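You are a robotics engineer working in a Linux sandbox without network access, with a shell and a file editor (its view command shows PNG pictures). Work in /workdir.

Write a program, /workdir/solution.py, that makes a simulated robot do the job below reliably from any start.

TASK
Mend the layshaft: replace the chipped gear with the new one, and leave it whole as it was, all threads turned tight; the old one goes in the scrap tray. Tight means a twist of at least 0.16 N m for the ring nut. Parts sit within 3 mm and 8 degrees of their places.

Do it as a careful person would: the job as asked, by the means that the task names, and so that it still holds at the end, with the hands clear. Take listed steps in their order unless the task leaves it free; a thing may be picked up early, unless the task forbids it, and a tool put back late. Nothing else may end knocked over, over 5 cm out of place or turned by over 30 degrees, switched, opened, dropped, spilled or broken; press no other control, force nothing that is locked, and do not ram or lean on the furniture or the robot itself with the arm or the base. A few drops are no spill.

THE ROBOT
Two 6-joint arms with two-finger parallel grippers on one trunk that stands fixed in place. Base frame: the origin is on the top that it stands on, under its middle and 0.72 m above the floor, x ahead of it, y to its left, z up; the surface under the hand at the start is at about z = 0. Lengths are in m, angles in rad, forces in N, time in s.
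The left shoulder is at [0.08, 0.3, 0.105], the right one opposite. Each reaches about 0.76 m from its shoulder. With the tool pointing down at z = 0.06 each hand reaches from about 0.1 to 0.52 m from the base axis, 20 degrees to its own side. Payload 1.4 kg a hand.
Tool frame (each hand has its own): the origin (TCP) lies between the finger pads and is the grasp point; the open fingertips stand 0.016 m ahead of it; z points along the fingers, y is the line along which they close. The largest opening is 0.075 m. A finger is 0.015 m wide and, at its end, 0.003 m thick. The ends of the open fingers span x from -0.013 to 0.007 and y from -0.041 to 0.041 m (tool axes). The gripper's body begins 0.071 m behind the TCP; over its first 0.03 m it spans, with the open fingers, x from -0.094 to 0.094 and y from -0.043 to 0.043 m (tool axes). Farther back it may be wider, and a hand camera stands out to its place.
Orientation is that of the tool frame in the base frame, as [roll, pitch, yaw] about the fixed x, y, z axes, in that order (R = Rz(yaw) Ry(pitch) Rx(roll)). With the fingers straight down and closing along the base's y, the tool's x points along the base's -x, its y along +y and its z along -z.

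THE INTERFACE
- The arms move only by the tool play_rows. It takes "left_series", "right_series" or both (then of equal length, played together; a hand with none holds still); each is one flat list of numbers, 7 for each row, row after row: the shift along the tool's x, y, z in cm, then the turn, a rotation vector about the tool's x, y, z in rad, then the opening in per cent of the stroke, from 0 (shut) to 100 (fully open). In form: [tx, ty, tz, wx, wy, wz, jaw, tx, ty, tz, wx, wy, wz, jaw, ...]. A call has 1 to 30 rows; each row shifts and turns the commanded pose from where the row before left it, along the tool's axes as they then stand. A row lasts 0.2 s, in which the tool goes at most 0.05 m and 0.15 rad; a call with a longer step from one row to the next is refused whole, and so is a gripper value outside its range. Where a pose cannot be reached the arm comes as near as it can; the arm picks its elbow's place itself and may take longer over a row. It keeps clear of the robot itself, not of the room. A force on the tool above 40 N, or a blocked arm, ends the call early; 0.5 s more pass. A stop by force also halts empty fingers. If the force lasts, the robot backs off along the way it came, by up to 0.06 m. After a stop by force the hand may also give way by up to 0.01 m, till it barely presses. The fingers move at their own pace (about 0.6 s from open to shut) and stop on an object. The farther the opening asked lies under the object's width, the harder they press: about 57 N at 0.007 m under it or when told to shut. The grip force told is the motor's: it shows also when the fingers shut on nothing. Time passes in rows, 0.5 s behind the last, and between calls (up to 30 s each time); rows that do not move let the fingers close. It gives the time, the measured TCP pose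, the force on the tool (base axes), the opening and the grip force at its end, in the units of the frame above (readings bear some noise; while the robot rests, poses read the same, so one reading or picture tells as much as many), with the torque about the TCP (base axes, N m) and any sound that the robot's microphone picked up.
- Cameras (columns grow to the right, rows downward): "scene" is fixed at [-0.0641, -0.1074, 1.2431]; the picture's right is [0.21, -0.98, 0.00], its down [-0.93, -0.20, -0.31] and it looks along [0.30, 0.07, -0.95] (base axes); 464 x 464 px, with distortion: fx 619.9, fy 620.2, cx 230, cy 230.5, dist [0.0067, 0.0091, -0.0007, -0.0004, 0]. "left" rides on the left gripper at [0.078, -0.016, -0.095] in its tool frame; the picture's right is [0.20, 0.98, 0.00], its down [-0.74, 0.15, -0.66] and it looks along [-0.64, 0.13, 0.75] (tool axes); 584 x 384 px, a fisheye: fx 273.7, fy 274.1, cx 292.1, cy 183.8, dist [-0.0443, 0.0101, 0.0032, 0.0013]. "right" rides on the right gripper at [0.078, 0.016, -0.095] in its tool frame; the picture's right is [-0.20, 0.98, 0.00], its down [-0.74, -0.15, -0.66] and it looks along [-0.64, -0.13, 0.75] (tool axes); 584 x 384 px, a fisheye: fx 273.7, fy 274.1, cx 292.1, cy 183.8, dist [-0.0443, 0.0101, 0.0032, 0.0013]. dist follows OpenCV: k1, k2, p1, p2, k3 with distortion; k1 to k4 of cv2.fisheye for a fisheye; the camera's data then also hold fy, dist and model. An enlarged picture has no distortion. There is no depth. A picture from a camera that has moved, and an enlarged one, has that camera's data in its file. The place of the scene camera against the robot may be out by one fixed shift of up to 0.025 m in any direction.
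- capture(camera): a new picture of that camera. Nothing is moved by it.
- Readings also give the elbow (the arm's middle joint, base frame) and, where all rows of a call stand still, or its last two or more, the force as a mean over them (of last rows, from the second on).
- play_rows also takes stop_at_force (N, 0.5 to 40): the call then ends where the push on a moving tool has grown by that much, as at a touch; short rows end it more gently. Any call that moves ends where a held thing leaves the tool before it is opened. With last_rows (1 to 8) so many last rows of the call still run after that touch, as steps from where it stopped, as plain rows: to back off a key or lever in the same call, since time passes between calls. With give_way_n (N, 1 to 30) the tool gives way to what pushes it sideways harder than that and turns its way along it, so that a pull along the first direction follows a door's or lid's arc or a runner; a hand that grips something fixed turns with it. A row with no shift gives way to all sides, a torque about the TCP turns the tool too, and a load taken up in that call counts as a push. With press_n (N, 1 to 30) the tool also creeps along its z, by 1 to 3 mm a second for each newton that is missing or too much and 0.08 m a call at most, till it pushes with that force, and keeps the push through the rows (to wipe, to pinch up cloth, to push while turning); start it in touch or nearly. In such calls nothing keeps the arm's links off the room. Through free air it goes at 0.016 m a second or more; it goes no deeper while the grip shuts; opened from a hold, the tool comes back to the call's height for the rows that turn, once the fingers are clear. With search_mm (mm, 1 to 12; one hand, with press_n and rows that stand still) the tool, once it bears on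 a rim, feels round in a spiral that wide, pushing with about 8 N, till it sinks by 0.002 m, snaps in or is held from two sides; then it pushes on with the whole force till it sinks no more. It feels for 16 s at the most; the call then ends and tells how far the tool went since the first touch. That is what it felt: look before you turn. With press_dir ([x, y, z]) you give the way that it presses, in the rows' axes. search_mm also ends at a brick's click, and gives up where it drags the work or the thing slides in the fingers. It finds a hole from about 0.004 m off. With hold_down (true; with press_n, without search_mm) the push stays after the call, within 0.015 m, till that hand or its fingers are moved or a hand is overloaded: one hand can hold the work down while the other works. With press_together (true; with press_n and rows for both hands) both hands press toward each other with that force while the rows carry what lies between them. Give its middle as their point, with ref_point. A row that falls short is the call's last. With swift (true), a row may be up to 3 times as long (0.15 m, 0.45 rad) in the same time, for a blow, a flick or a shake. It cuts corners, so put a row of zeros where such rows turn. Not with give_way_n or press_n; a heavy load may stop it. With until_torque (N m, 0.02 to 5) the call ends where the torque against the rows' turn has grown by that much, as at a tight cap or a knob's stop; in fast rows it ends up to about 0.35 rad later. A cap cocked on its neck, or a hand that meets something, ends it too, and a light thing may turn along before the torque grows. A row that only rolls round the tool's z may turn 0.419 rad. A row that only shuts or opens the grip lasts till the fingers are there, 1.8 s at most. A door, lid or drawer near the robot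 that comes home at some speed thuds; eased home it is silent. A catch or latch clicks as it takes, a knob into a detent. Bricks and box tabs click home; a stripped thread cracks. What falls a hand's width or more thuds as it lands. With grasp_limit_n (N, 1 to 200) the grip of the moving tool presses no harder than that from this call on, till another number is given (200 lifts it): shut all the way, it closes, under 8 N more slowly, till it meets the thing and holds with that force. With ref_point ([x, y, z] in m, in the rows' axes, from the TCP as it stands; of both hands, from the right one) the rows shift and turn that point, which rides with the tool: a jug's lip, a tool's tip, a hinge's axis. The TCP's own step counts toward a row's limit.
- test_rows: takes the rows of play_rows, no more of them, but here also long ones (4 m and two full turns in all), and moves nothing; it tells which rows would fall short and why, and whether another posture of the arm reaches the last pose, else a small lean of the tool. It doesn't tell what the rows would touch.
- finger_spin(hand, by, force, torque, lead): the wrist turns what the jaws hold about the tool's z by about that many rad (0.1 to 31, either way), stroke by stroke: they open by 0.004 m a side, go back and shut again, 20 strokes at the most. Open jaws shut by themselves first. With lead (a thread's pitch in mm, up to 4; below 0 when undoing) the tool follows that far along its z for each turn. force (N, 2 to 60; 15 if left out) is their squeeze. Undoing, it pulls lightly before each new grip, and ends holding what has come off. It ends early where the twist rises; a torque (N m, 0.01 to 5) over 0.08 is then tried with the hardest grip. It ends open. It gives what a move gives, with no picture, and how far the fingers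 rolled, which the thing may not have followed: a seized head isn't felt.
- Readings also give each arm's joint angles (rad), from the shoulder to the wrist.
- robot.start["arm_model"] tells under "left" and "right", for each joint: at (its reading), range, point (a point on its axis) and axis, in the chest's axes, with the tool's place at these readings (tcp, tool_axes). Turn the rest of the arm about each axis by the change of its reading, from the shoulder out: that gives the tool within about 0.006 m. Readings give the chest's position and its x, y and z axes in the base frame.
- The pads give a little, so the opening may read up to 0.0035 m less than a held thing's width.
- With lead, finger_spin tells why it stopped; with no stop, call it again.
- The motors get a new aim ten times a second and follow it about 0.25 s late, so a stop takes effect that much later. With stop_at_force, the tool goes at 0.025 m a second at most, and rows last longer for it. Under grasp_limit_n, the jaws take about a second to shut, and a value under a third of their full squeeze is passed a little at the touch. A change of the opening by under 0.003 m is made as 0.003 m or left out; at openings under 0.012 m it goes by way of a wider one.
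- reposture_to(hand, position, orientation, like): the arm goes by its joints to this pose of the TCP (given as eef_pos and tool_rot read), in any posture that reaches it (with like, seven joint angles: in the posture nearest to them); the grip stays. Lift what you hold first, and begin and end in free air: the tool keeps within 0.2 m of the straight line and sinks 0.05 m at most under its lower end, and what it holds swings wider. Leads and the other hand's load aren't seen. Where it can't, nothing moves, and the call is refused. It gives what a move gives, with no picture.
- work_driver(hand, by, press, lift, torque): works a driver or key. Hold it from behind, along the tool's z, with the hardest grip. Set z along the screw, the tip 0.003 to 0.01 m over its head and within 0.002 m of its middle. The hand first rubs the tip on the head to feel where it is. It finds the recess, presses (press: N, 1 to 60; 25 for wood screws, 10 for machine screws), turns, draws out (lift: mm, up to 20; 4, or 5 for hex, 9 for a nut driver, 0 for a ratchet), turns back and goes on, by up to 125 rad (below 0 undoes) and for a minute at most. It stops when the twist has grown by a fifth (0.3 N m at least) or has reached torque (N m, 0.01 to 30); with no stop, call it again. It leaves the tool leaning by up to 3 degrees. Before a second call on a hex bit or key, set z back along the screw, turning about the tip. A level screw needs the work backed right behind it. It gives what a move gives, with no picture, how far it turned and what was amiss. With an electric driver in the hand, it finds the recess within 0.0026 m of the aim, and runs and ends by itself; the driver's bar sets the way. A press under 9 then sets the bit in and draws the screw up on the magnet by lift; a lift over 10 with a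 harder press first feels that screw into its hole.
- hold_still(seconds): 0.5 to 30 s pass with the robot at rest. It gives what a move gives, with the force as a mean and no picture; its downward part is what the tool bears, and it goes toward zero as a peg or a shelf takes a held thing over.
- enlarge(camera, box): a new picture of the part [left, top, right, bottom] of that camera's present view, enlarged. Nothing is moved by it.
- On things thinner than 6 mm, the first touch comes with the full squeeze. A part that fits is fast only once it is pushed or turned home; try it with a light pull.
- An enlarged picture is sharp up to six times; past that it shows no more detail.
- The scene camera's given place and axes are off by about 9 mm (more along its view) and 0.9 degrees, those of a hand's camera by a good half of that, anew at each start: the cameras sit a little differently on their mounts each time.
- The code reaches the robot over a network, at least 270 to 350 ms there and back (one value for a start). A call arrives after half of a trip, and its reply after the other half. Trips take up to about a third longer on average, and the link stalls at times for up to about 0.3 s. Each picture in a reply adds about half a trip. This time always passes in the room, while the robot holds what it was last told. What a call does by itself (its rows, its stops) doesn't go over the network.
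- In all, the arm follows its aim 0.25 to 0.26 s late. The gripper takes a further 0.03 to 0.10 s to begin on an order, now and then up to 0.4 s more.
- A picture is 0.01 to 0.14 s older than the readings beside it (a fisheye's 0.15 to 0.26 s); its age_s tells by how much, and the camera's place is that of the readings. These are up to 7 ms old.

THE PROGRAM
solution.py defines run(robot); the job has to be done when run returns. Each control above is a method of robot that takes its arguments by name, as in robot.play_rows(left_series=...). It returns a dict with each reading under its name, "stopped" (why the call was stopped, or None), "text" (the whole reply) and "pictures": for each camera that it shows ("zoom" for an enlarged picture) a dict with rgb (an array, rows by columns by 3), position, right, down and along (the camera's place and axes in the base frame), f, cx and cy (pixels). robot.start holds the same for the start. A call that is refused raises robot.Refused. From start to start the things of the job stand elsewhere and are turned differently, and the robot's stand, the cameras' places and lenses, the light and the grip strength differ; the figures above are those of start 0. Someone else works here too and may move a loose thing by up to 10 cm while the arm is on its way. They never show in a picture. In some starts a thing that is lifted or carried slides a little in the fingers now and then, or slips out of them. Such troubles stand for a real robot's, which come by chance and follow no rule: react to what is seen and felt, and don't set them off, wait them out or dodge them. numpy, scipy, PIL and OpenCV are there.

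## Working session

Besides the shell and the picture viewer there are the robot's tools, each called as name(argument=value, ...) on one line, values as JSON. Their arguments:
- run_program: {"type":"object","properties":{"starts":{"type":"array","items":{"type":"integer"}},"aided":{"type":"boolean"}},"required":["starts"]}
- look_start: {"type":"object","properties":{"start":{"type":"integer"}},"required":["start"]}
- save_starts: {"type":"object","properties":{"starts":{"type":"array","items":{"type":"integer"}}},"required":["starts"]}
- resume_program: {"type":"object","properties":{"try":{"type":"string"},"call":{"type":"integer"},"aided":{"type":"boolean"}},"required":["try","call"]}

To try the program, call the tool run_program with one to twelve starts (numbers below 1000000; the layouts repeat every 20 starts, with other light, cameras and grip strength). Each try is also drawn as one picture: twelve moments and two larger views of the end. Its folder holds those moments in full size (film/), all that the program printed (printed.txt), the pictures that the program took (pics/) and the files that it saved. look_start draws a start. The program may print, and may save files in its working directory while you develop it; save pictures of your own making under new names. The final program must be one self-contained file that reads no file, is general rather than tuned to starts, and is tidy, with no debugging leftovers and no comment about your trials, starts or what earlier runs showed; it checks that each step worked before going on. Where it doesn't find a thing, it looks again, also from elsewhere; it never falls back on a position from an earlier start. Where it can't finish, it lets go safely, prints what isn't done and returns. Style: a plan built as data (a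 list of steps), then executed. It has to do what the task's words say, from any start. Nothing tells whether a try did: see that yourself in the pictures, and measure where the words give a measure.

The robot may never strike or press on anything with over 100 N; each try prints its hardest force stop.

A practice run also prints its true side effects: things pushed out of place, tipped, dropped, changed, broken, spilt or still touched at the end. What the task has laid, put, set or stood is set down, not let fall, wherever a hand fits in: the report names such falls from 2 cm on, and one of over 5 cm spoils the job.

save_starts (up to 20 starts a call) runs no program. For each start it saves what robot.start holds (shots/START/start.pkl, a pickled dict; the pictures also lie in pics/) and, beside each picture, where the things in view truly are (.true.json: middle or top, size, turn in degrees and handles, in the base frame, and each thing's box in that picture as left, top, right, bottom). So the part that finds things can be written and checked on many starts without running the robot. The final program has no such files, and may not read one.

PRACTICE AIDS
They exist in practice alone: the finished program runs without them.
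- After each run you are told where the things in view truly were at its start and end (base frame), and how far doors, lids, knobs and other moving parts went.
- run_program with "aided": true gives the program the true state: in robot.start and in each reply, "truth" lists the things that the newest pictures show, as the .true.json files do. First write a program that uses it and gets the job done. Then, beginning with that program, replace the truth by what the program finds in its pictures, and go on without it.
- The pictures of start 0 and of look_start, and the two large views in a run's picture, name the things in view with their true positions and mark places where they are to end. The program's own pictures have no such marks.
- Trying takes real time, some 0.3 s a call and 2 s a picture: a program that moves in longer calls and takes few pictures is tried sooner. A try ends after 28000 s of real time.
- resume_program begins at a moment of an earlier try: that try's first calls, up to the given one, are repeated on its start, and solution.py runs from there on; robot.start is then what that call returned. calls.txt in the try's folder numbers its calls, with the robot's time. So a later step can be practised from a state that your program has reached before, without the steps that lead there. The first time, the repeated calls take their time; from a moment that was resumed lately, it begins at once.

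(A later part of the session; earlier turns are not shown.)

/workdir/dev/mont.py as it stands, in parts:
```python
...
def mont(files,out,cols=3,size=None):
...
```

View /workdir/runs/026_start69/film.png

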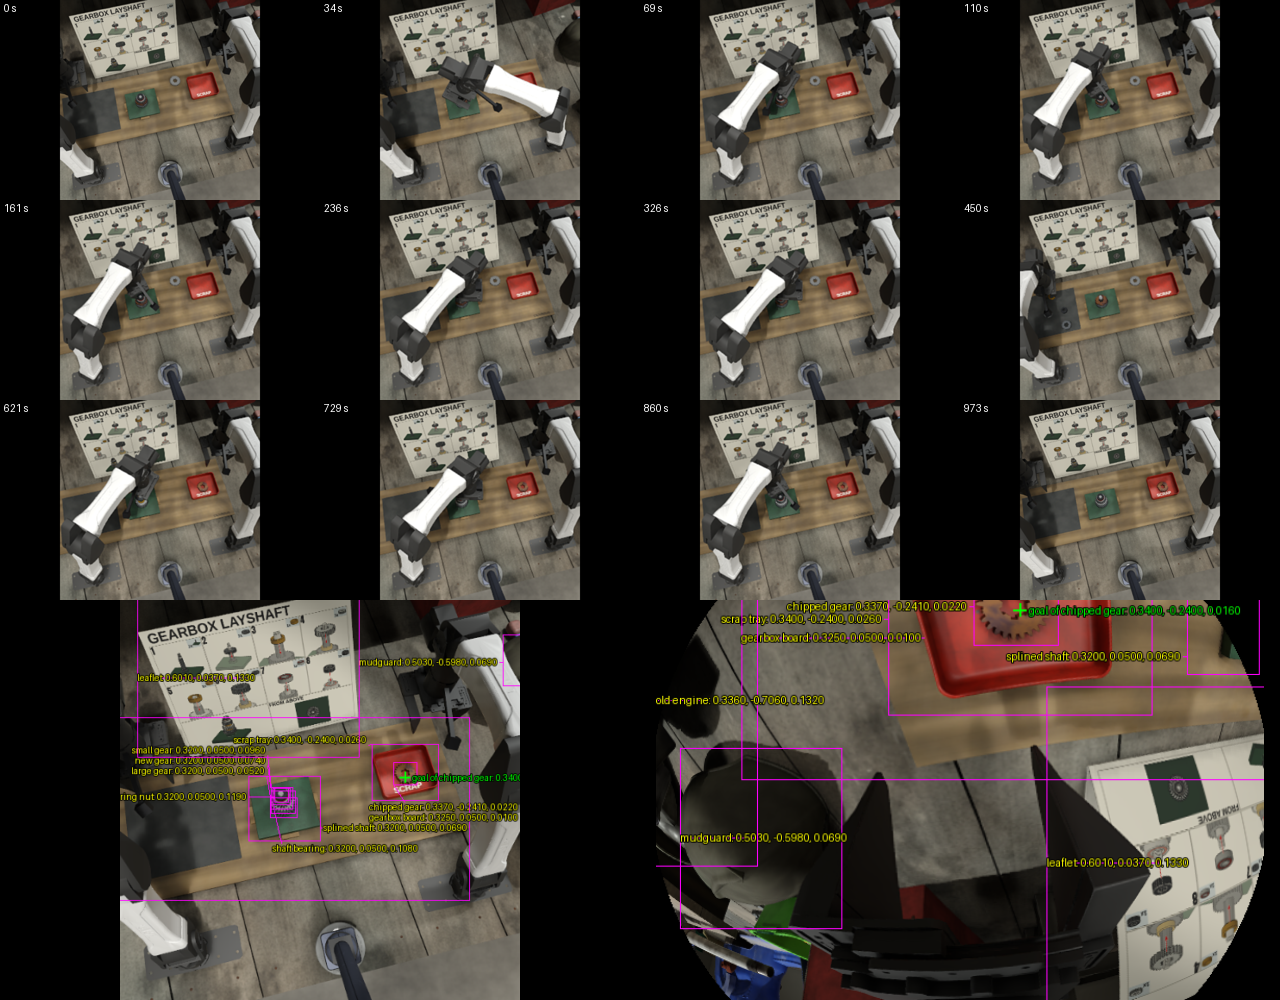

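run_program(starts=[100,101,102,103,104,105,106,107,108,109])

```text
start 100: the program ran to its end; ended at 981 s after 505 calls; force stops 0; side effects: none; picture: runs/030_start100/film.png
truly, at the start (base frame, m): large gear middle [0.32, 0.05, 0.052], turned -90.0 degrees; new gear middle [0.428, -0.064, 0.018], turned 107.0 degrees; small gear middle [0.32, 0.05, 0.096], turned -90.0 degrees; shaft bearing middle [0.32, 0.05, 0.108], turned -90.0 degrees; ring nut middle [0.32, 0.05, 0.119], turned -90.0 degrees; chipped gear middle [0.32, 0.05, 0.074], turned -90.0 degrees; scrap tray top [0.28, -0.1, 0.016], turned -9.0 degrees; scrap tray middle [0.28, -0.1, 0.026], turned -9.0 degrees; gearbox board middle [0.325, 0.05, 0.01], turned -90.0 degrees; splined shaft middle [0.32, 0.05, 0.069], turned -90.0 degrees; mudguard middle [0.503, -0.598, 0.069], turned -90.0 degrees; leaflet middle [0.617, 0.019, 0.133], turned -81.0 degrees; old engine middle [0.336, -0.706, 0.132], turned -90.0 degrees
truly, at the end (base frame, m): large gear middle [0.32, 0.05, 0.052], turned -90.0 degrees; new gear middle [0.32, 0.05, 0.074], turned 150.0 degrees; small gear middle [0.32, 0.051, 0.096], turned -90.0 degrees; bronze spacer middle [0.32, 0.05, 0.085], turned -90.0 degrees; shaft bearing middle [0.32, 0.05, 0.108], turned -90.0 degrees; ring nut middle [0.32, 0.05, 0.119], turned 67.0 degrees; chipped gear middle [0.278, -0.107, 0.022], turned -100.0 degrees; scrap tray top [0.28, -0.1, 0.016], turned -9.0 degrees; scrap tray middle [0.28, -0.1, 0.026], turned -9.0 degrees; gearbox board middle [0.325, 0.05, 0.01], turned -90.0 degrees; splined shaft middle [0.32, 0.05, 0.069], turned -90.0 degrees; mudguard middle [0.503, -0.598, 0.069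], turned -90.0 degrees; leaflet middle [0.617, 0.019, 0.133], turned -81.0 degrees; old engine middle [0.336, -0.706, 0.132], turned -90.0 degrees

start 101: the program ran to its end; ended at 942 s after 494 calls; force stops 0; side effects: none; picture: runs/030_start101/film.png
truly, at the start (base frame, m): large gear middle [0.32, -0.05, 0.052], turned -90.0 degrees; new gear middle [0.413, -0.199, 0.018], turned 161.0 degrees; small gear middle [0.32, -0.05, 0.096], turned -90.0 degrees; bronze spacer middle [0.32, -0.05, 0.063], turned -90.0 degrees; shaft bearing middle [0.32, -0.05, 0.108], turned -90.0 degrees; ring nut middle [0.32, -0.05, 0.119], turned -90.0 degrees; chipped gear middle [0.32, -0.05, 0.074], turned -90.0 degrees; scrap tray top [0.249, -0.203, 0.016], turned -88.0 degrees; scrap tray middle [0.249, -0.203, 0.026], turned -88.0 degrees; leaflet middle [0.601, -0.133, 0.133], turned -91.0 degrees; splined shaft middle [0.32, -0.05, 0.069], turned -90.0 degrees; gearbox board middle [0.325, -0.05, 0.01], turned -90.0 degrees; mudguard middle [0.503, -0.698, 0.069], turned -90.0 degrees
truly, at the end (base frame, m): large gear middle [0.32, -0.05, 0.052], turned -90.0 degrees; new gear middle [0.32, -0.05, 0.074], turned -150.0 degrees; small gear middle [0.32, -0.05, 0.096], turned -90.0 degrees; bronze spacer middle [0.32, -0.05, 0.063], turned -90.0 degrees; bronze spacer middle [0.32, -0.051, 0.085], turned -89.0 degrees; shaft bearing middle [0.32, -0.051, 0.108], turned -90.0 degrees; ring nut middle [0.32, -0.05, 0.119], turned 149.0 degrees; chipped gear middle [0.25, -0.206, 0.022], turned -73.0 degrees; scrap tray top [0.249, -0.203, 0.016], turned -88.0 degrees; scrap tray middle [0.249, -0.203, 0.026], turned -88.0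 degrees; leaflet middle [0.601, -0.133, 0.133], turned -91.0 degrees; splined shaft middle [0.32, -0.05, 0.069], turned -90.0 degrees; gearbox board middle [0.325, -0.05, 0.01], turned -90.0 degrees; mudguard middle [0.503, -0.698, 0.069], turned -90.0 degrees
screw_on: the ring nut slipped out of the fingers

start 102: the program ran to its end; ended at 954 s after 483 calls; force stops 0; side effects: none; picture: runs/030_start102/film.png
truly, at the start (base frame, m): large gear middle [0.32, 0.05, 0.052], turned -90.0 degrees; new gear middle [0.444, -0.122, 0.018], turned 86.0 degrees; small gear middle [0.32, 0.05, 0.096], turned -90.0 degrees; bronze spacer middle [0.32, 0.05, 0.063], turned -90.0 degrees; shaft bearing middle [0.32, 0.05, 0.108], turned -90.0 degrees; ring nut middle [0.32, 0.05, 0.119], turned -90.0 degrees; chipped gear middle [0.32, 0.05, 0.074], turned -90.0 degrees; scrap tray top [0.34, -0.24, 0.016], turned -90.0 degrees; scrap tray middle [0.34, -0.24, 0.026], turned -90.0 degrees; gearbox board middle [0.325, 0.05, 0.01], turned -90.0 degrees; splined shaft middle [0.32, 0.05, 0.069], turned -90.0 degrees; mudguard middle [0.503, -0.598, 0.069], turned -90.0 degrees; leaflet middle [0.61, 0.0, 0.133], turned -92.0 degrees; old engine middle [0.336, -0.706, 0.132], turned -90.0 degrees
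truly, at the end (base frame, m): large gear middle [0.32, 0.05, 0.052], turned -90.0 degrees; new gear middle [0.32, 0.05, 0.074], turned 150.0 degrees; small gear middle [0.32, 0.051, 0.096], turned -150.0 degrees; bronze spacer middle [0.32, 0.051, 0.085], turned -90.0 degrees; shaft bearing middle [0.32, 0.05, 0.108], turned -90.0 degrees; ring nut middle [0.32, 0.05, 0.119], turned -54.0 degrees; chipped gear middle [0.337, -0.243, 0.022], turned -130.0 degrees; scrap tray top [0.341, -0.243, 0.016], turned -90.0 degrees; scrap tray middle [0.341, -0.243, 0.026], turned -90.0 degrees; gearbox board middle [0.325, 0.05, 0.01], turned -90.0 degrees; splined shaft middle [0.32, 0.05, 0.069], turned -90.0 degrees; mudguard middle [0.503, -0.598, 0.069], turned -90.0 degrees; leaflet middle [0.61, 0.0, 0.133], turned -92.0 degrees; old engine middle [0.336, -0.706, 0.132], turned -90.0 degrees; polish pot middle [0.656, -0.645, 0.015], turned -90.0 degrees

start 103: the program ran to its end; ended at 1020 s after 522 calls; force stops 0; side effects: none; picture: runs/030_start103/film.png
truly, at the start (base frame, m): large gear middle [0.32, 0.05, 0.052], turned -90.0 degrees; new gear middle [0.316, -0.079, 0.018], turned -116.0 degrees; small gear middle [0.32, 0.05, 0.096], turned -90.0 degrees; bronze spacer middle [0.32, 0.05, 0.063], turned -90.0 degrees; shaft bearing middle [0.32, 0.05, 0.108], turned -90.0 degrees; ring nut middle [0.32, 0.05, 0.119], turned -90.0 degrees; chipped gear middle [0.32, 0.05, 0.074], turned -90.0 degrees; scrap tray top [0.34, -0.24, 0.016], turned -90.0 degrees; scrap tray middle [0.34, -0.24, 0.026], turned -90.0 degrees; gearbox board middle [0.325, 0.05, 0.01], turned -90.0 degrees; splined shaft middle [0.32,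 0.05, 0.069], turned -90.0 degrees; leaflet middle [0.58, 0.05, 0.133], turned -90.0 degrees; mudguard middle [0.503, -0.598, 0.069], turned -90.0 degrees; old engine middle [0.336, -0.706, 0.132], turned -90.0 degrees
truly, at the end (base frame, m): large gear middle [0.32, 0.05, 0.052], turned -90.0 degrees; new gear middle [0.32, 0.05, 0.074], turned -90.0 degrees; small gear middle [0.32, 0.051, 0.096], turned -90.0 degrees; bronze spacer middle [0.32, 0.05, 0.085], turned -69.0 degrees; shaft bearing middle [0.32, 0.05, 0.108], turned -81.0 degrees; ring nut middle [0.32, 0.05, 0.119], turned -47.0 degrees; chipped gear middle [0.334, -0.242, 0.022], turned -131.0 degrees; scrap tray top [0.34, -0.24, 0.016], turned -90.0 degrees; scrap tray middle [0.34, -0.24, 0.026], turned -90.0 degrees; gearbox board middle [0.325, 0.05, 0.01], turned -90.0 degrees; splined shaft middle [0.32, 0.05, 0.069], turned -90.0 degrees; leaflet middle [0.58, 0.05, 0.133], turned -90.0 degrees; mudguard middle [0.503, -0.598, 0.069], turned -90.0 degrees; old engine middle [0.336, -0.706, 0.132], turned -90.0 degrees
mount: the new gear is not seen in the fingers
lay_by: the new gear slipped out of the fingers
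mount: the small gear slipped out of the fingers

start 104: the program ran to its end; ended at 918 s after 471 calls; force stops 0; side effects: none; picture: runs/030_start104/film.png
truly, at the start (base frame, m): large gear middle [0.32, 0.05, 0.052], turned -90.0 degrees; new gear middle [0.372, -0.099, 0.018], turned -61.0 degrees; small gear middle [0.32, 0.05, 0.096], turned -90.0 degrees; shaft bearing middle [0.32, 0.05, 0.108], turned -90.0 degrees; ring nut middle [0.32, 0.05, 0.119], turned -90.0 degrees; chipped gear middle [0.32, 0.05, 0.074], turned -90.0 degrees; scrap tray top [0.34, -0.24, 0.016], turned -90.0 degrees; scrap tray middle [0.34, -0.24, 0.026], turned -90.0 degrees; gearbox board middle [0.325, 0.05, 0.01], turned -90.0 degrees; splined shaft middle [0.32, 0.05, 0.069], turned -90.0 degrees; mudguard middle [0.503, -0.598, 0.069], turned -90.0 degrees; leaflet middle [0.584, 0.012, 0.133], turned -90.0 degrees; old engine middle [0.336, -0.706, 0.132], turned -90.0 degrees; polish pot middle [0.656, -0.645, 0.015], turned -90.0 degrees
truly, at the end (base frame, m): large gear middle [0.32, 0.05, 0.052], turned -90.0 degrees; new gear middle [0.32, 0.05, 0.074], turned -30.0 degrees; small gear middle [0.32, 0.05, 0.096], turned -91.0 degrees; bronze spacer middle [0.32, 0.05, 0.085], turned -89.0 degrees; shaft bearing middle [0.32, 0.05, 0.108], turned -69.0 degrees; ring nut middle [0.32, 0.05, 0.119], turned -69.0 degrees; chipped gear middle [0.334, -0.242, 0.022], turned -131.0 degrees; scrap tray top [0.34, -0.24, 0.016], turned -90.0 degrees; scrap tray middle [0.34, -0.24, 0.026], turned -90.0 degrees; gearbox board middle [0.325, 0.05, 0.01], turned -90.0 degrees; splined shaft middle [0.32, 0.05, 0.069], turned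 -90.0 degrees; mudguard middle [0.503, -0.598, 0.069], turned -90.0 degrees; leaflet middle [0.584, 0.012, 0.133], turned -90.0 degrees; old engine middle [0.336, -0.706, 0.132], turned -90.0 degrees; polish pot middle [0.656, -0.645, 0.015], turned -90.0 degrees

start 105: the program ran to its end; ended at 1000 s after 496 calls; force stops 0; side effects: none; picture: runs/030_start105/film.png
truly, at the start (base frame, m): large gear middle [0.32, -0.05, 0.052], turned -90.0 degrees; new gear middle [0.435, -0.104, 0.018], turned 156.0 degrees; small gear middle [0.32, -0.05, 0.096], turned -90.0 degrees; bronze spacer middle [0.32, -0.05, 0.063], turned -90.0 degrees; shaft bearing middle [0.32, -0.05, 0.108], turned -90.0 degrees; ring nut middle [0.32, -0.05, 0.119], turned -90.0 degrees; chipped gear middle [0.32, -0.05, 0.074], turned -90.0 degrees; scrap tray top [0.34, -0.34, 0.016], turned -90.0 degrees; scrap tray middle [0.34, -0.34, 0.026], turned -90.0 degrees; leaflet middle [0.606, -0.112, 0.133], turned -89.0 degrees; splined shaft middle [0.32, -0.05, 0.069], turned -90.0 degrees; gearbox board middle [0.325, -0.05, 0.01], turned -90.0 degrees; mudguard middle [0.503, -0.698, 0.069], turned -90.0 degrees
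truly, at the end (base frame, m): large gear middle [0.32, -0.05, 0.052], turned -90.0 degrees; new gear middle [0.32, -0.05, 0.074], turned 150.0 degrees; small gear middle [0.32, -0.05, 0.096], turned -90.0 degrees; bronze spacer middle [0.32, -0.05, 0.063], turned -90.0 degrees; bronze spacer middle [0.32, -0.05, 0.085], turned -89.0 degrees; shaft bearing middle [0.32, -0.05, 0.108], turned -86.0 degrees; ring nut middle [0.32, -0.05, 0.119], turned 53.0 degrees; chipped gear middle [0.336, -0.34, 0.022], turned -143.0 degrees; scrap tray top [0.34, -0.34, 0.016], turned -90.0 degrees; scrap tray middle [0.34, -0.34, 0.026], turned -90.0 degrees; leaflet middle [0.606, -0.112, 0.133], turned -89.0 degrees; splined shaft middle [0.32, -0.05, 0.069], turned -90.0 degrees; gearbox board middle [0.325, -0.05, 0.01], turned -90.0 degrees; mudguard middle [0.503, -0.698, 0.069], turned -90.0 degrees
mount: the small gear slipped out of the fingers

start 106: the program ran to its end; ended at 981 s after 500 calls; force stops 0; side effects: none; picture: runs/030_start106/film.png
truly, at the start (base frame, m): large gear middle [0.32, 0.05, 0.052], turned -90.0 degrees; new gear middle [0.37, -0.125, 0.018], turned 139.0 degrees; small gear middle [0.32, 0.05, 0.096], turned -90.0 degrees; shaft bearing middle [0.32, 0.05, 0.108], turned -90.0 degrees; ring nut middle [0.32, 0.05, 0.119], turned -90.0 degrees; chipped gear middle [0.32, 0.05, 0.074], turned -90.0 degrees; scrap tray top [0.34, -0.24, 0.016], turned -90.0 degrees; scrap tray middle [0.34, -0.24, 0.026], turned -90.0 degrees; gearbox board middle [0.325, 0.05, 0.01], turned -90.0 degrees; splined shaft middle [0.32, 0.05, 0.069], turned -90.0 degrees; mudguard middle [0.503, -0.598, 0.069], turned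 -90.0 degrees; leaflet middle [0.597, -0.028, 0.133], turned -87.0 degrees; old engine middle [0.336, -0.706, 0.132], turned -90.0 degrees; polish pot middle [0.656, -0.645, 0.015], turned -90.0 degrees
truly, at the end (base frame, m): large gear middle [0.32, 0.05, 0.052], turned -90.0 degrees; new gear middle [0.32, 0.05, 0.074], turned 150.0 degrees; small gear middle [0.32, 0.051, 0.096], turned -90.0 degrees; bronze spacer middle [0.319, 0.05, 0.085], turned -104.0 degrees; shaft bearing middle [0.319, 0.05, 0.108], turned 99.0 degrees; ring nut middle [0.32, 0.05, 0.119], turned -56.0 degrees; chipped gear middle [0.339, -0.24, 0.022], turned -132.0 degrees; scrap tray top [0.34, -0.241, 0.016], turned -90.0 degrees; scrap tray middle [0.34, -0.241, 0.026], turned -90.0 degrees; gearbox board middle [0.325, 0.05, 0.01], turned -90.0 degrees; splined shaft middle [0.32, 0.05, 0.069], turned -90.0 degrees; mudguard middle [0.503, -0.598, 0.069], turned -90.0 degrees; leaflet middle [0.597, -0.028, 0.133], turned -87.0 degrees; old engine middle [0.336, -0.706, 0.132], turned -90.0 degrees; polish pot middle [0.656, -0.645, 0.015], turned -90.0 degrees
set_aside: the bearing slipped out of the fingers
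mount: the bearing slipped out of the fingers

start 107: the program ran to its end; ended at 973 s after 483 calls; force stops 0; side effects: none; picture: runs/030_start107/film.png
truly, at the start (base frame, m): large gear middle [0.32, 0.05, 0.052], turned -90.0 degrees; new gear middle [0.435, 0.023, 0.018], turned -17.0 degrees; small gear middle [0.32, 0.05, 0.096], turned -90.0 degrees; bronze spacer middle [0.32, 0.05, 0.063], turned -90.0 degrees; shaft bearing middle [0.32, 0.05, 0.108], turned -90.0 degrees; ring nut middle [0.32, 0.05, 0.119], turned -90.0 degrees; chipped gear middle [0.32, 0.05, 0.074], turned -90.0 degrees; scrap tray top [0.388, -0.193, 0.016], turned 103.0 degrees; scrap tray middle [0.388, -0.193, 0.026], turned 103.0 degrees; gearbox board middle [0.325, 0.05, 0.01], turned -90.0 degrees; leaflet middle [0.613, 0.117, 0.133], turned -86.0 degrees; splined shaft middle [0.32, 0.05, 0.069], turned -90.0 degrees; mudguard middle [0.503, -0.598, 0.069], turned -90.0 degrees; old engine middle [0.336, -0.706, 0.132], turned -90.0 degrees; polish pot middle [0.656, -0.645, 0.015], turned -90.0 degrees
truly, at the end (base frame, m): large gear middle [0.32, 0.05, 0.052], turned -90.0 degrees; new gear middle [0.32, 0.051, 0.074], turned 30.0 degrees; small gear middle [0.32, 0.05, 0.096], turned -90.0 degrees; bronze spacer middle [0.32, 0.05, 0.085], turned -89.0 degrees; shaft bearing middle [0.32, 0.05, 0.108], turned -80.0 degrees; ring nut middle [0.32, 0.05, 0.119], turned -50.0 degrees; chipped gear middle [0.383, -0.196, 0.022], turned -125.0 degrees; scrap tray top [0.388, -0.193, 0.016], turned 103.0 degrees; scrap tray middle [0.388, -0.193, 0.026], turned 103.0 degrees; gearbox board middle [0.325, 0.05, 0.01], turned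 -90.0 degrees; splined shaft middle [0.32, 0.05, 0.069], turned -90.0 degrees; leaflet middle [0.613, 0.117, 0.133], turned -86.0 degrees; mudguard middle [0.503, -0.598, 0.069], turned -90.0 degrees; old engine middle [0.336, -0.706, 0.132], turned -90.0 degrees; polish pot middle [0.656, -0.645, 0.015], turned -90.0 degrees

start 108: the program ran to its end; ended at 1130 s after 563 calls; force stops 0; side effects: none; picture: runs/030_start108/film.png
truly, at the start (base frame, m): large gear middle [0.27, -0.05, 0.052], turned -90.0 degrees; new gear middle [0.306, -0.187, 0.018], turned 165.0 degrees; small gear middle [0.27, -0.05, 0.096], turned -90.0 degrees; shaft bearing middle [0.27, -0.05, 0.108], turned -90.0 degrees; ring nut middle [0.27, -0.05, 0.119], turned -90.0 degrees; chipped gear middle [0.27, -0.05, 0.074], turned -90.0 degrees; scrap tray top [0.29, -0.34, 0.016], turned -90.0 degrees; scrap tray middle [0.29, -0.34, 0.026], turned -90.0 degrees; leaflet middle [0.545, -0.073, 0.133], turned -87.0 degrees; splined shaft middle [0.27, -0.05, 0.069], turned -90.0 degrees; gearbox board middle [0.275, -0.05, 0.01], turned -90.0 degrees; mudguard middle [0.453, -0.698, 0.069], turned -90.0 degrees
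truly, at the end (base frame, m): large gear middle [0.27, -0.05, 0.052], turned -90.0 degrees; new gear middle [0.27, -0.05, 0.074], turned -151.0 degrees; small gear middle [0.27, -0.05, 0.096], turned -90.0 degrees; bronze spacer middle [0.27, -0.051, 0.085], turned -130.0 degrees; shaft bearing middle [0.27, -0.05, 0.108], turned -90.0 degrees; ring nut middle [0.27, -0.05, 0.119], turned 16.0 degrees; chipped gear middle [0.286, -0.339, 0.022], turned -130.0 degrees; scrap tray top [0.29, -0.34, 0.016], turned -90.0 degrees; scrap tray middle [0.29, -0.34, 0.026], turned -90.0 degrees; leaflet middle [0.545, -0.073, 0.133], turned -87.0 degrees; splined shaft middle [0.27, -0.05, 0.069], turned -90.0 degrees; gearbox board middle [0.275, -0.05, 0.01], turned -90.0 degrees; mudguard middle [0.453, -0.698, 0.069], turned -90.0 degrees
set_aside: the small gear slipped out of the fingers
set_aside: the small gear slipped out of the fingers
mount: the spacer slipped out of the fingers
mount: the spacer slipped out of the fingers

start 109: the program ran to its end; ended at 992 s after 485 calls; force stops 0; side effects: none; picture: runs/030_start109/film.png
truly, at the start (base frame, m): large gear middle [0.32, 0.05, 0.052], turned -90.0 degrees; new gear middle [0.396, -0.124, 0.018], turned -29.0 degrees; small gear middle [0.32, 0.05, 0.096], turned -90.0 degrees; bronze spacer middle [0.32, 0.05, 0.063], turned -90.0 degrees; shaft bearing middle [0.32, 0.05, 0.108], turned -90.0 degrees; ring nut middle [0.32, 0.05, 0.119], turned -90.0 degrees; chipped gear middle [0.32, 0.05, 0.074], turned -90.0 degrees; scrap tray top [0.34, -0.24, 0.016], turned -90.0 degrees; scrap tray middle [0.34, -0.24, 0.026], turned -90.0 degrees; gearbox board middle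 [0.325, 0.05, 0.01], turned -90.0 degrees; splined shaft middle [0.32, 0.05, 0.069], turned -90.0 degrees; mudguard middle [0.503, -0.598, 0.069], turned -90.0 degrees; leaflet middle [0.601, 0.037, 0.133], turned -88.0 degrees; old engine middle [0.336, -0.706, 0.132], turned -90.0 degrees
truly, at the end (base frame, m): large gear middle [0.32, 0.05, 0.052], turned -90.0 degrees; new gear middle [0.32, 0.05, 0.074], turned -30.0 degrees; small gear middle [0.32, 0.051, 0.096], turned -90.0 degrees; bronze spacer middle [0.32, 0.05, 0.085], turned -90.0 degrees; shaft bearing middle [0.32, 0.05, 0.108], turned -90.0 degrees; ring nut middle [0.32, 0.05, 0.119], turned -48.0 degrees; chipped gear middle [0.335, -0.243, 0.022], turned -131.0 degrees; scrap tray top [0.34, -0.24, 0.016], turned -90.0 degrees; scrap tray middle [0.34, -0.24, 0.026], turned -90.0 degrees; gearbox board middle [0.325, 0.05, 0.01], turned -90.0 degrees; splined shaft middle [0.32, 0.05, 0.069], turned -90.0 degrees; mudguard middle [0.503, -0.598, 0.069], turned -90.0 degrees; leaflet middle [0.601, 0.037, 0.133], turned -88.0 degrees; old engine middle [0.336, -0.706, 0.132], turned -90.0 degrees
```

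```bash
cd /workdir; cp solution.py dev/solution_030.py; ls runs/030_start103 ; ls runs/030_start103/pics | grep png | tr '\n' ' ' | cut -c1-2500; cat dev/mont.py; sed -n 225,300p runs/030_start103/calls.txt | tr '\n' ';'
```

```text
calls.txt
film
film.png
pics
printed.txt
solution.py
000_left.png 000_right.png 000_scene.png 003_left.png 006_left.png 008_zoom.png 010_zoom.png 013_zoom.png 016_zoom.png 018_zoom.png 021_zoom.png 026_right.png 029_right.png 031_zoom.png 034_zoom.png 036_zoom.png 039_zoom.png 041_zoom.png 044_zoom.png 046_right.png 049_right.png 050_zoom.png 054_zoom.png 055_zoom.png 073_zoom.png 074_zoom.png 092_zoom.png 093_zoom.png 111_zoom.png 112_zoom.png 129_zoom.png 130_zoom.png 149_zoom.png 150_zoom.png 172_zoom.png 173_zoom.png 186_zoom.png 188_zoom.png 194_zoom.png 197_zoom.png 198_zoom.png 203_zoom.png 205_zoom.png 213_zoom.png 215_zoom.png 216_zoom.png 223_zoom.png 225_zoom.png 233_zoom.png 235_zoom.png 236_zoom.png 244_zoom.png 246_zoom.png 252_zoom.png 255_zoom.png 257_zoom.png 263_zoom.png 265_right.png 267_zoom.png 276_zoom.png 278_right.png 280_zoom.png 288_zoom.png 289_zoom.png 296_right.png 297_zoom.png 299_zoom.png 305_zoom.png 307_zoom.png 308_zoom.png 310_zoom.png 312_zoom.png 322_zoom.png 323_zoom.png 326_zoom.png 332_zoom.png 334_zoom.png 335_zoom.png 337_zoom.png 338_zoom.png 340_zoom.png 341_zoom.png 343_zoom.png 344_zoom.png 353_zoom.png 354_zoom.png 357_zoom.png 362_zoom.png 368_left.png 369_zoom.png 371_zoom.png 379_zoom.png 381_zoom.png 382_zoom.png 384_zoom.png 385_zoom.png 395_zoom.png 396_zoom.png 399_zoom.png 404_zoom.png 406_zoom.png 407_zoom.png 409_zoom.png 410_zoom.png 412_zoom.png 413_zoom.png 422_zoom.png 423_zoom.png 425_zoom.png 431_zoom.png 433_zoom.png 434_zoom.png 436_zoom.png 437_zoom.png 439_zoom.png 440_zoom.png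 446_zoom.png 447_zoom.png 451_zoom.png 452_zoom.png 454_zoom.png 455_zoom.png 470_zoom.png 471_zoom.png 487_zoom.png 488_zoom.png 503_zoom.png 504_zoom.png 520_zoom.png 521_zoom.png 526_zoom.png 527_zoom.png 543_zoom.png 544_zoom.png 559_zoom.png 560_zoom.png 569_zoom.png 570_zoom.png 576_zoom.png 577_zoom.png 
import sys,glob
from PIL import Image, ImageDraw
def mont(files,out,cols=3,size=None):
    ims=[Image.open(f).convert('RGB') for f in files]
    if size: ims=[i.resize((size,int(i.height*size/i.width)),Image.LANCZOS) for i in ims]
    w=max(i.width for i in ims);h=max(i.height for i in ims)
    W=Image.new('RGB',(w*min(cols,len(ims)),h*((len(ims)+cols-1)//cols)))
    d=ImageDraw.Draw(W)
    for k,i in enumerate(ims):
        W.paste(i,((k%cols)*w,(k//cols)*h)); d.text(((k%cols)*w+3,(k//cols)*h+3),files[k].split('/')[-1],fill=(255,255,0))
    W.save(out)
if __name__=='__main__':
    mont(sys.argv[3:],'/workdir/m0.png',int(sys.argv[1]),int(sys.argv[2]) or None)
225 461.9 s play_rows;226 462.2 s enlarge;227 464.3 s play_rows;228 465.3 s play_rows;229 468.7 s play_rows;230 470.1 s play_rows;231 471.3 s play_rows;232 473.0 s play_rows;233 474.2 s play_rows;234 474.6 s enlarge;235 478.3 s play_rows;236 478.7 s capture;237 484.8 s play_rows;238 485.1 s enlarge;239 488.2 s play_rows;240 489.4 s play_rows;241 491.4 s play_rows;242 492.5 s play_rows;243 494.6 s play_rows;244 496.2 s play_rows;245 496.5 s enlarge;246 497.8 s enlarge;247 510.2 s play_rows;248 511.4 s play_rows;249 514.2 s play_rows;250 515.6 s play_rows;251 518.2 s play_rows;252 518.6 s capture;253 519.7 s enlarge;254 525.0 s play_rows;255 525.4 s enlarge;256 528.3 s play_rows;257 529.5 s play_rows;258 531.6 s play_rows;259 533.5 s play_rows;260 535.1 s play_rows;261 535.5 s enlarge;262 539.3 s play_rows;263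 539.6 s enlarge;264 540.3 s enlarge;265 542.5 s play_rows;266 542.9 s enlarge;267 543.6 s enlarge;268 545.5 s play_rows;269 546.6 s play_rows;270 547.6 s play_rows;271 548.6 s play_rows;272 549.6 s play_rows;273 554.7 s play_rows;274 556.0 s play_rows;275 558.2 s play_rows;276 559.4 s play_rows;277 559.8 s enlarge;278 560.5 s enlarge;279 566.1 s play_rows;280 568.8 s play_rows;281 569.1 s enlarge;282 570.7 s play_rows;283 572.8 s play_rows;284 574.9 s play_rows;285 576.5 s play_rows;286 576.8 s enlarge;287 580.6 s play_rows;288 581.0 s enlarge;289 581.8 s enlarge;290 583.1 s play_rows;291 583.4 s enlarge;292 584.2 s enlarge;293 585.5 s play_rows;294 585.9 s enlarge;295 586.6 s enlarge;296 588.0 s play_rows;297 588.3 s enlarge;298 589.0 s enlarge;299 590.3 s play_rows;300 591.3 s play_rows;
```

```bash
cd /workdir; P=runs/030_start103/pics; python3 dev/mont.py 5 280 $P/278_right.png $P/280_zoom.png $P/288_zoom.png $P/289_zoom.png $P/296_right.png $P/297_zoom.png $P/299_zoom.png $P/305_zoom.png $P/308_zoom.png $P/310_zoom.png $P/357_zoom.png $P/362_zoom.png $P/368_left.png $P/369_zoom.png $P/371_zoom.png
```

```text
(no output)
```

View /workdir/m0.png

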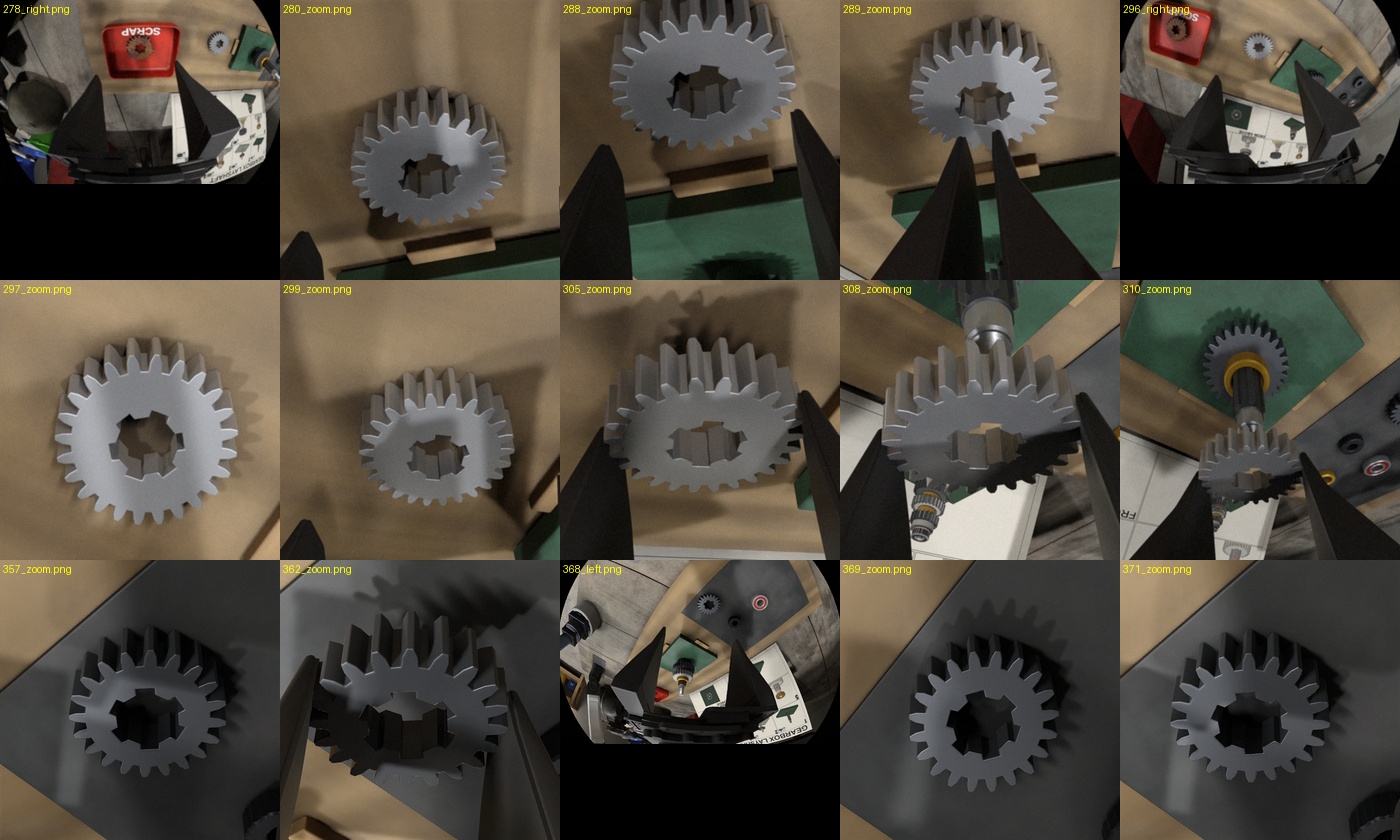

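```bash
cd /workdir; python3 - <<'E'
import glob,sys,os
sys.path.insert(0,'dev')
from mont import mont
out=[]
for st in (101,106,108):
    fs=sorted(f for f in glob.glob(f'runs/030_start{st}/pics/*.png') if int(os.path.basename(f)[:3])>60)
    print(st,[os.path.basename(f) for f in fs if 'zoom' not in f])
E
```

```text
101 ['259_right.png', '271_right.png', '398_right.png']
106 ['219_left.png', '273_right.png', '284_right.png', '380_left.png']
108 ['256_right.png', '266_right.png', '276_right.png', '286_right.png', '296_left.png', '327_right.png', '338_right.png', '379_left.png', '399_left.png']
```

```bash
cd /workdir; python3 - <<'E'
import glob,sys,os
sys.path.insert(0,'dev')
from mont import mont
out=[]
def around(st,n,a,b):
    fs=sorted(glob.glob(f'runs/030_start{st}/pics/*.png'))
    k=[i for i,f in enumerate(fs) if os.path.basename(f).startswith(n)][0]
    return fs[k-a:k+b+1]
out=around(106,'219',2,3)+around(106,'380',2,3)+around(108,'256',2,3)+around(108,'379',2,3)+around(108,'399',2,3)
mont(out,'m0.png',6,230)
E
```

```text
(no output)
```

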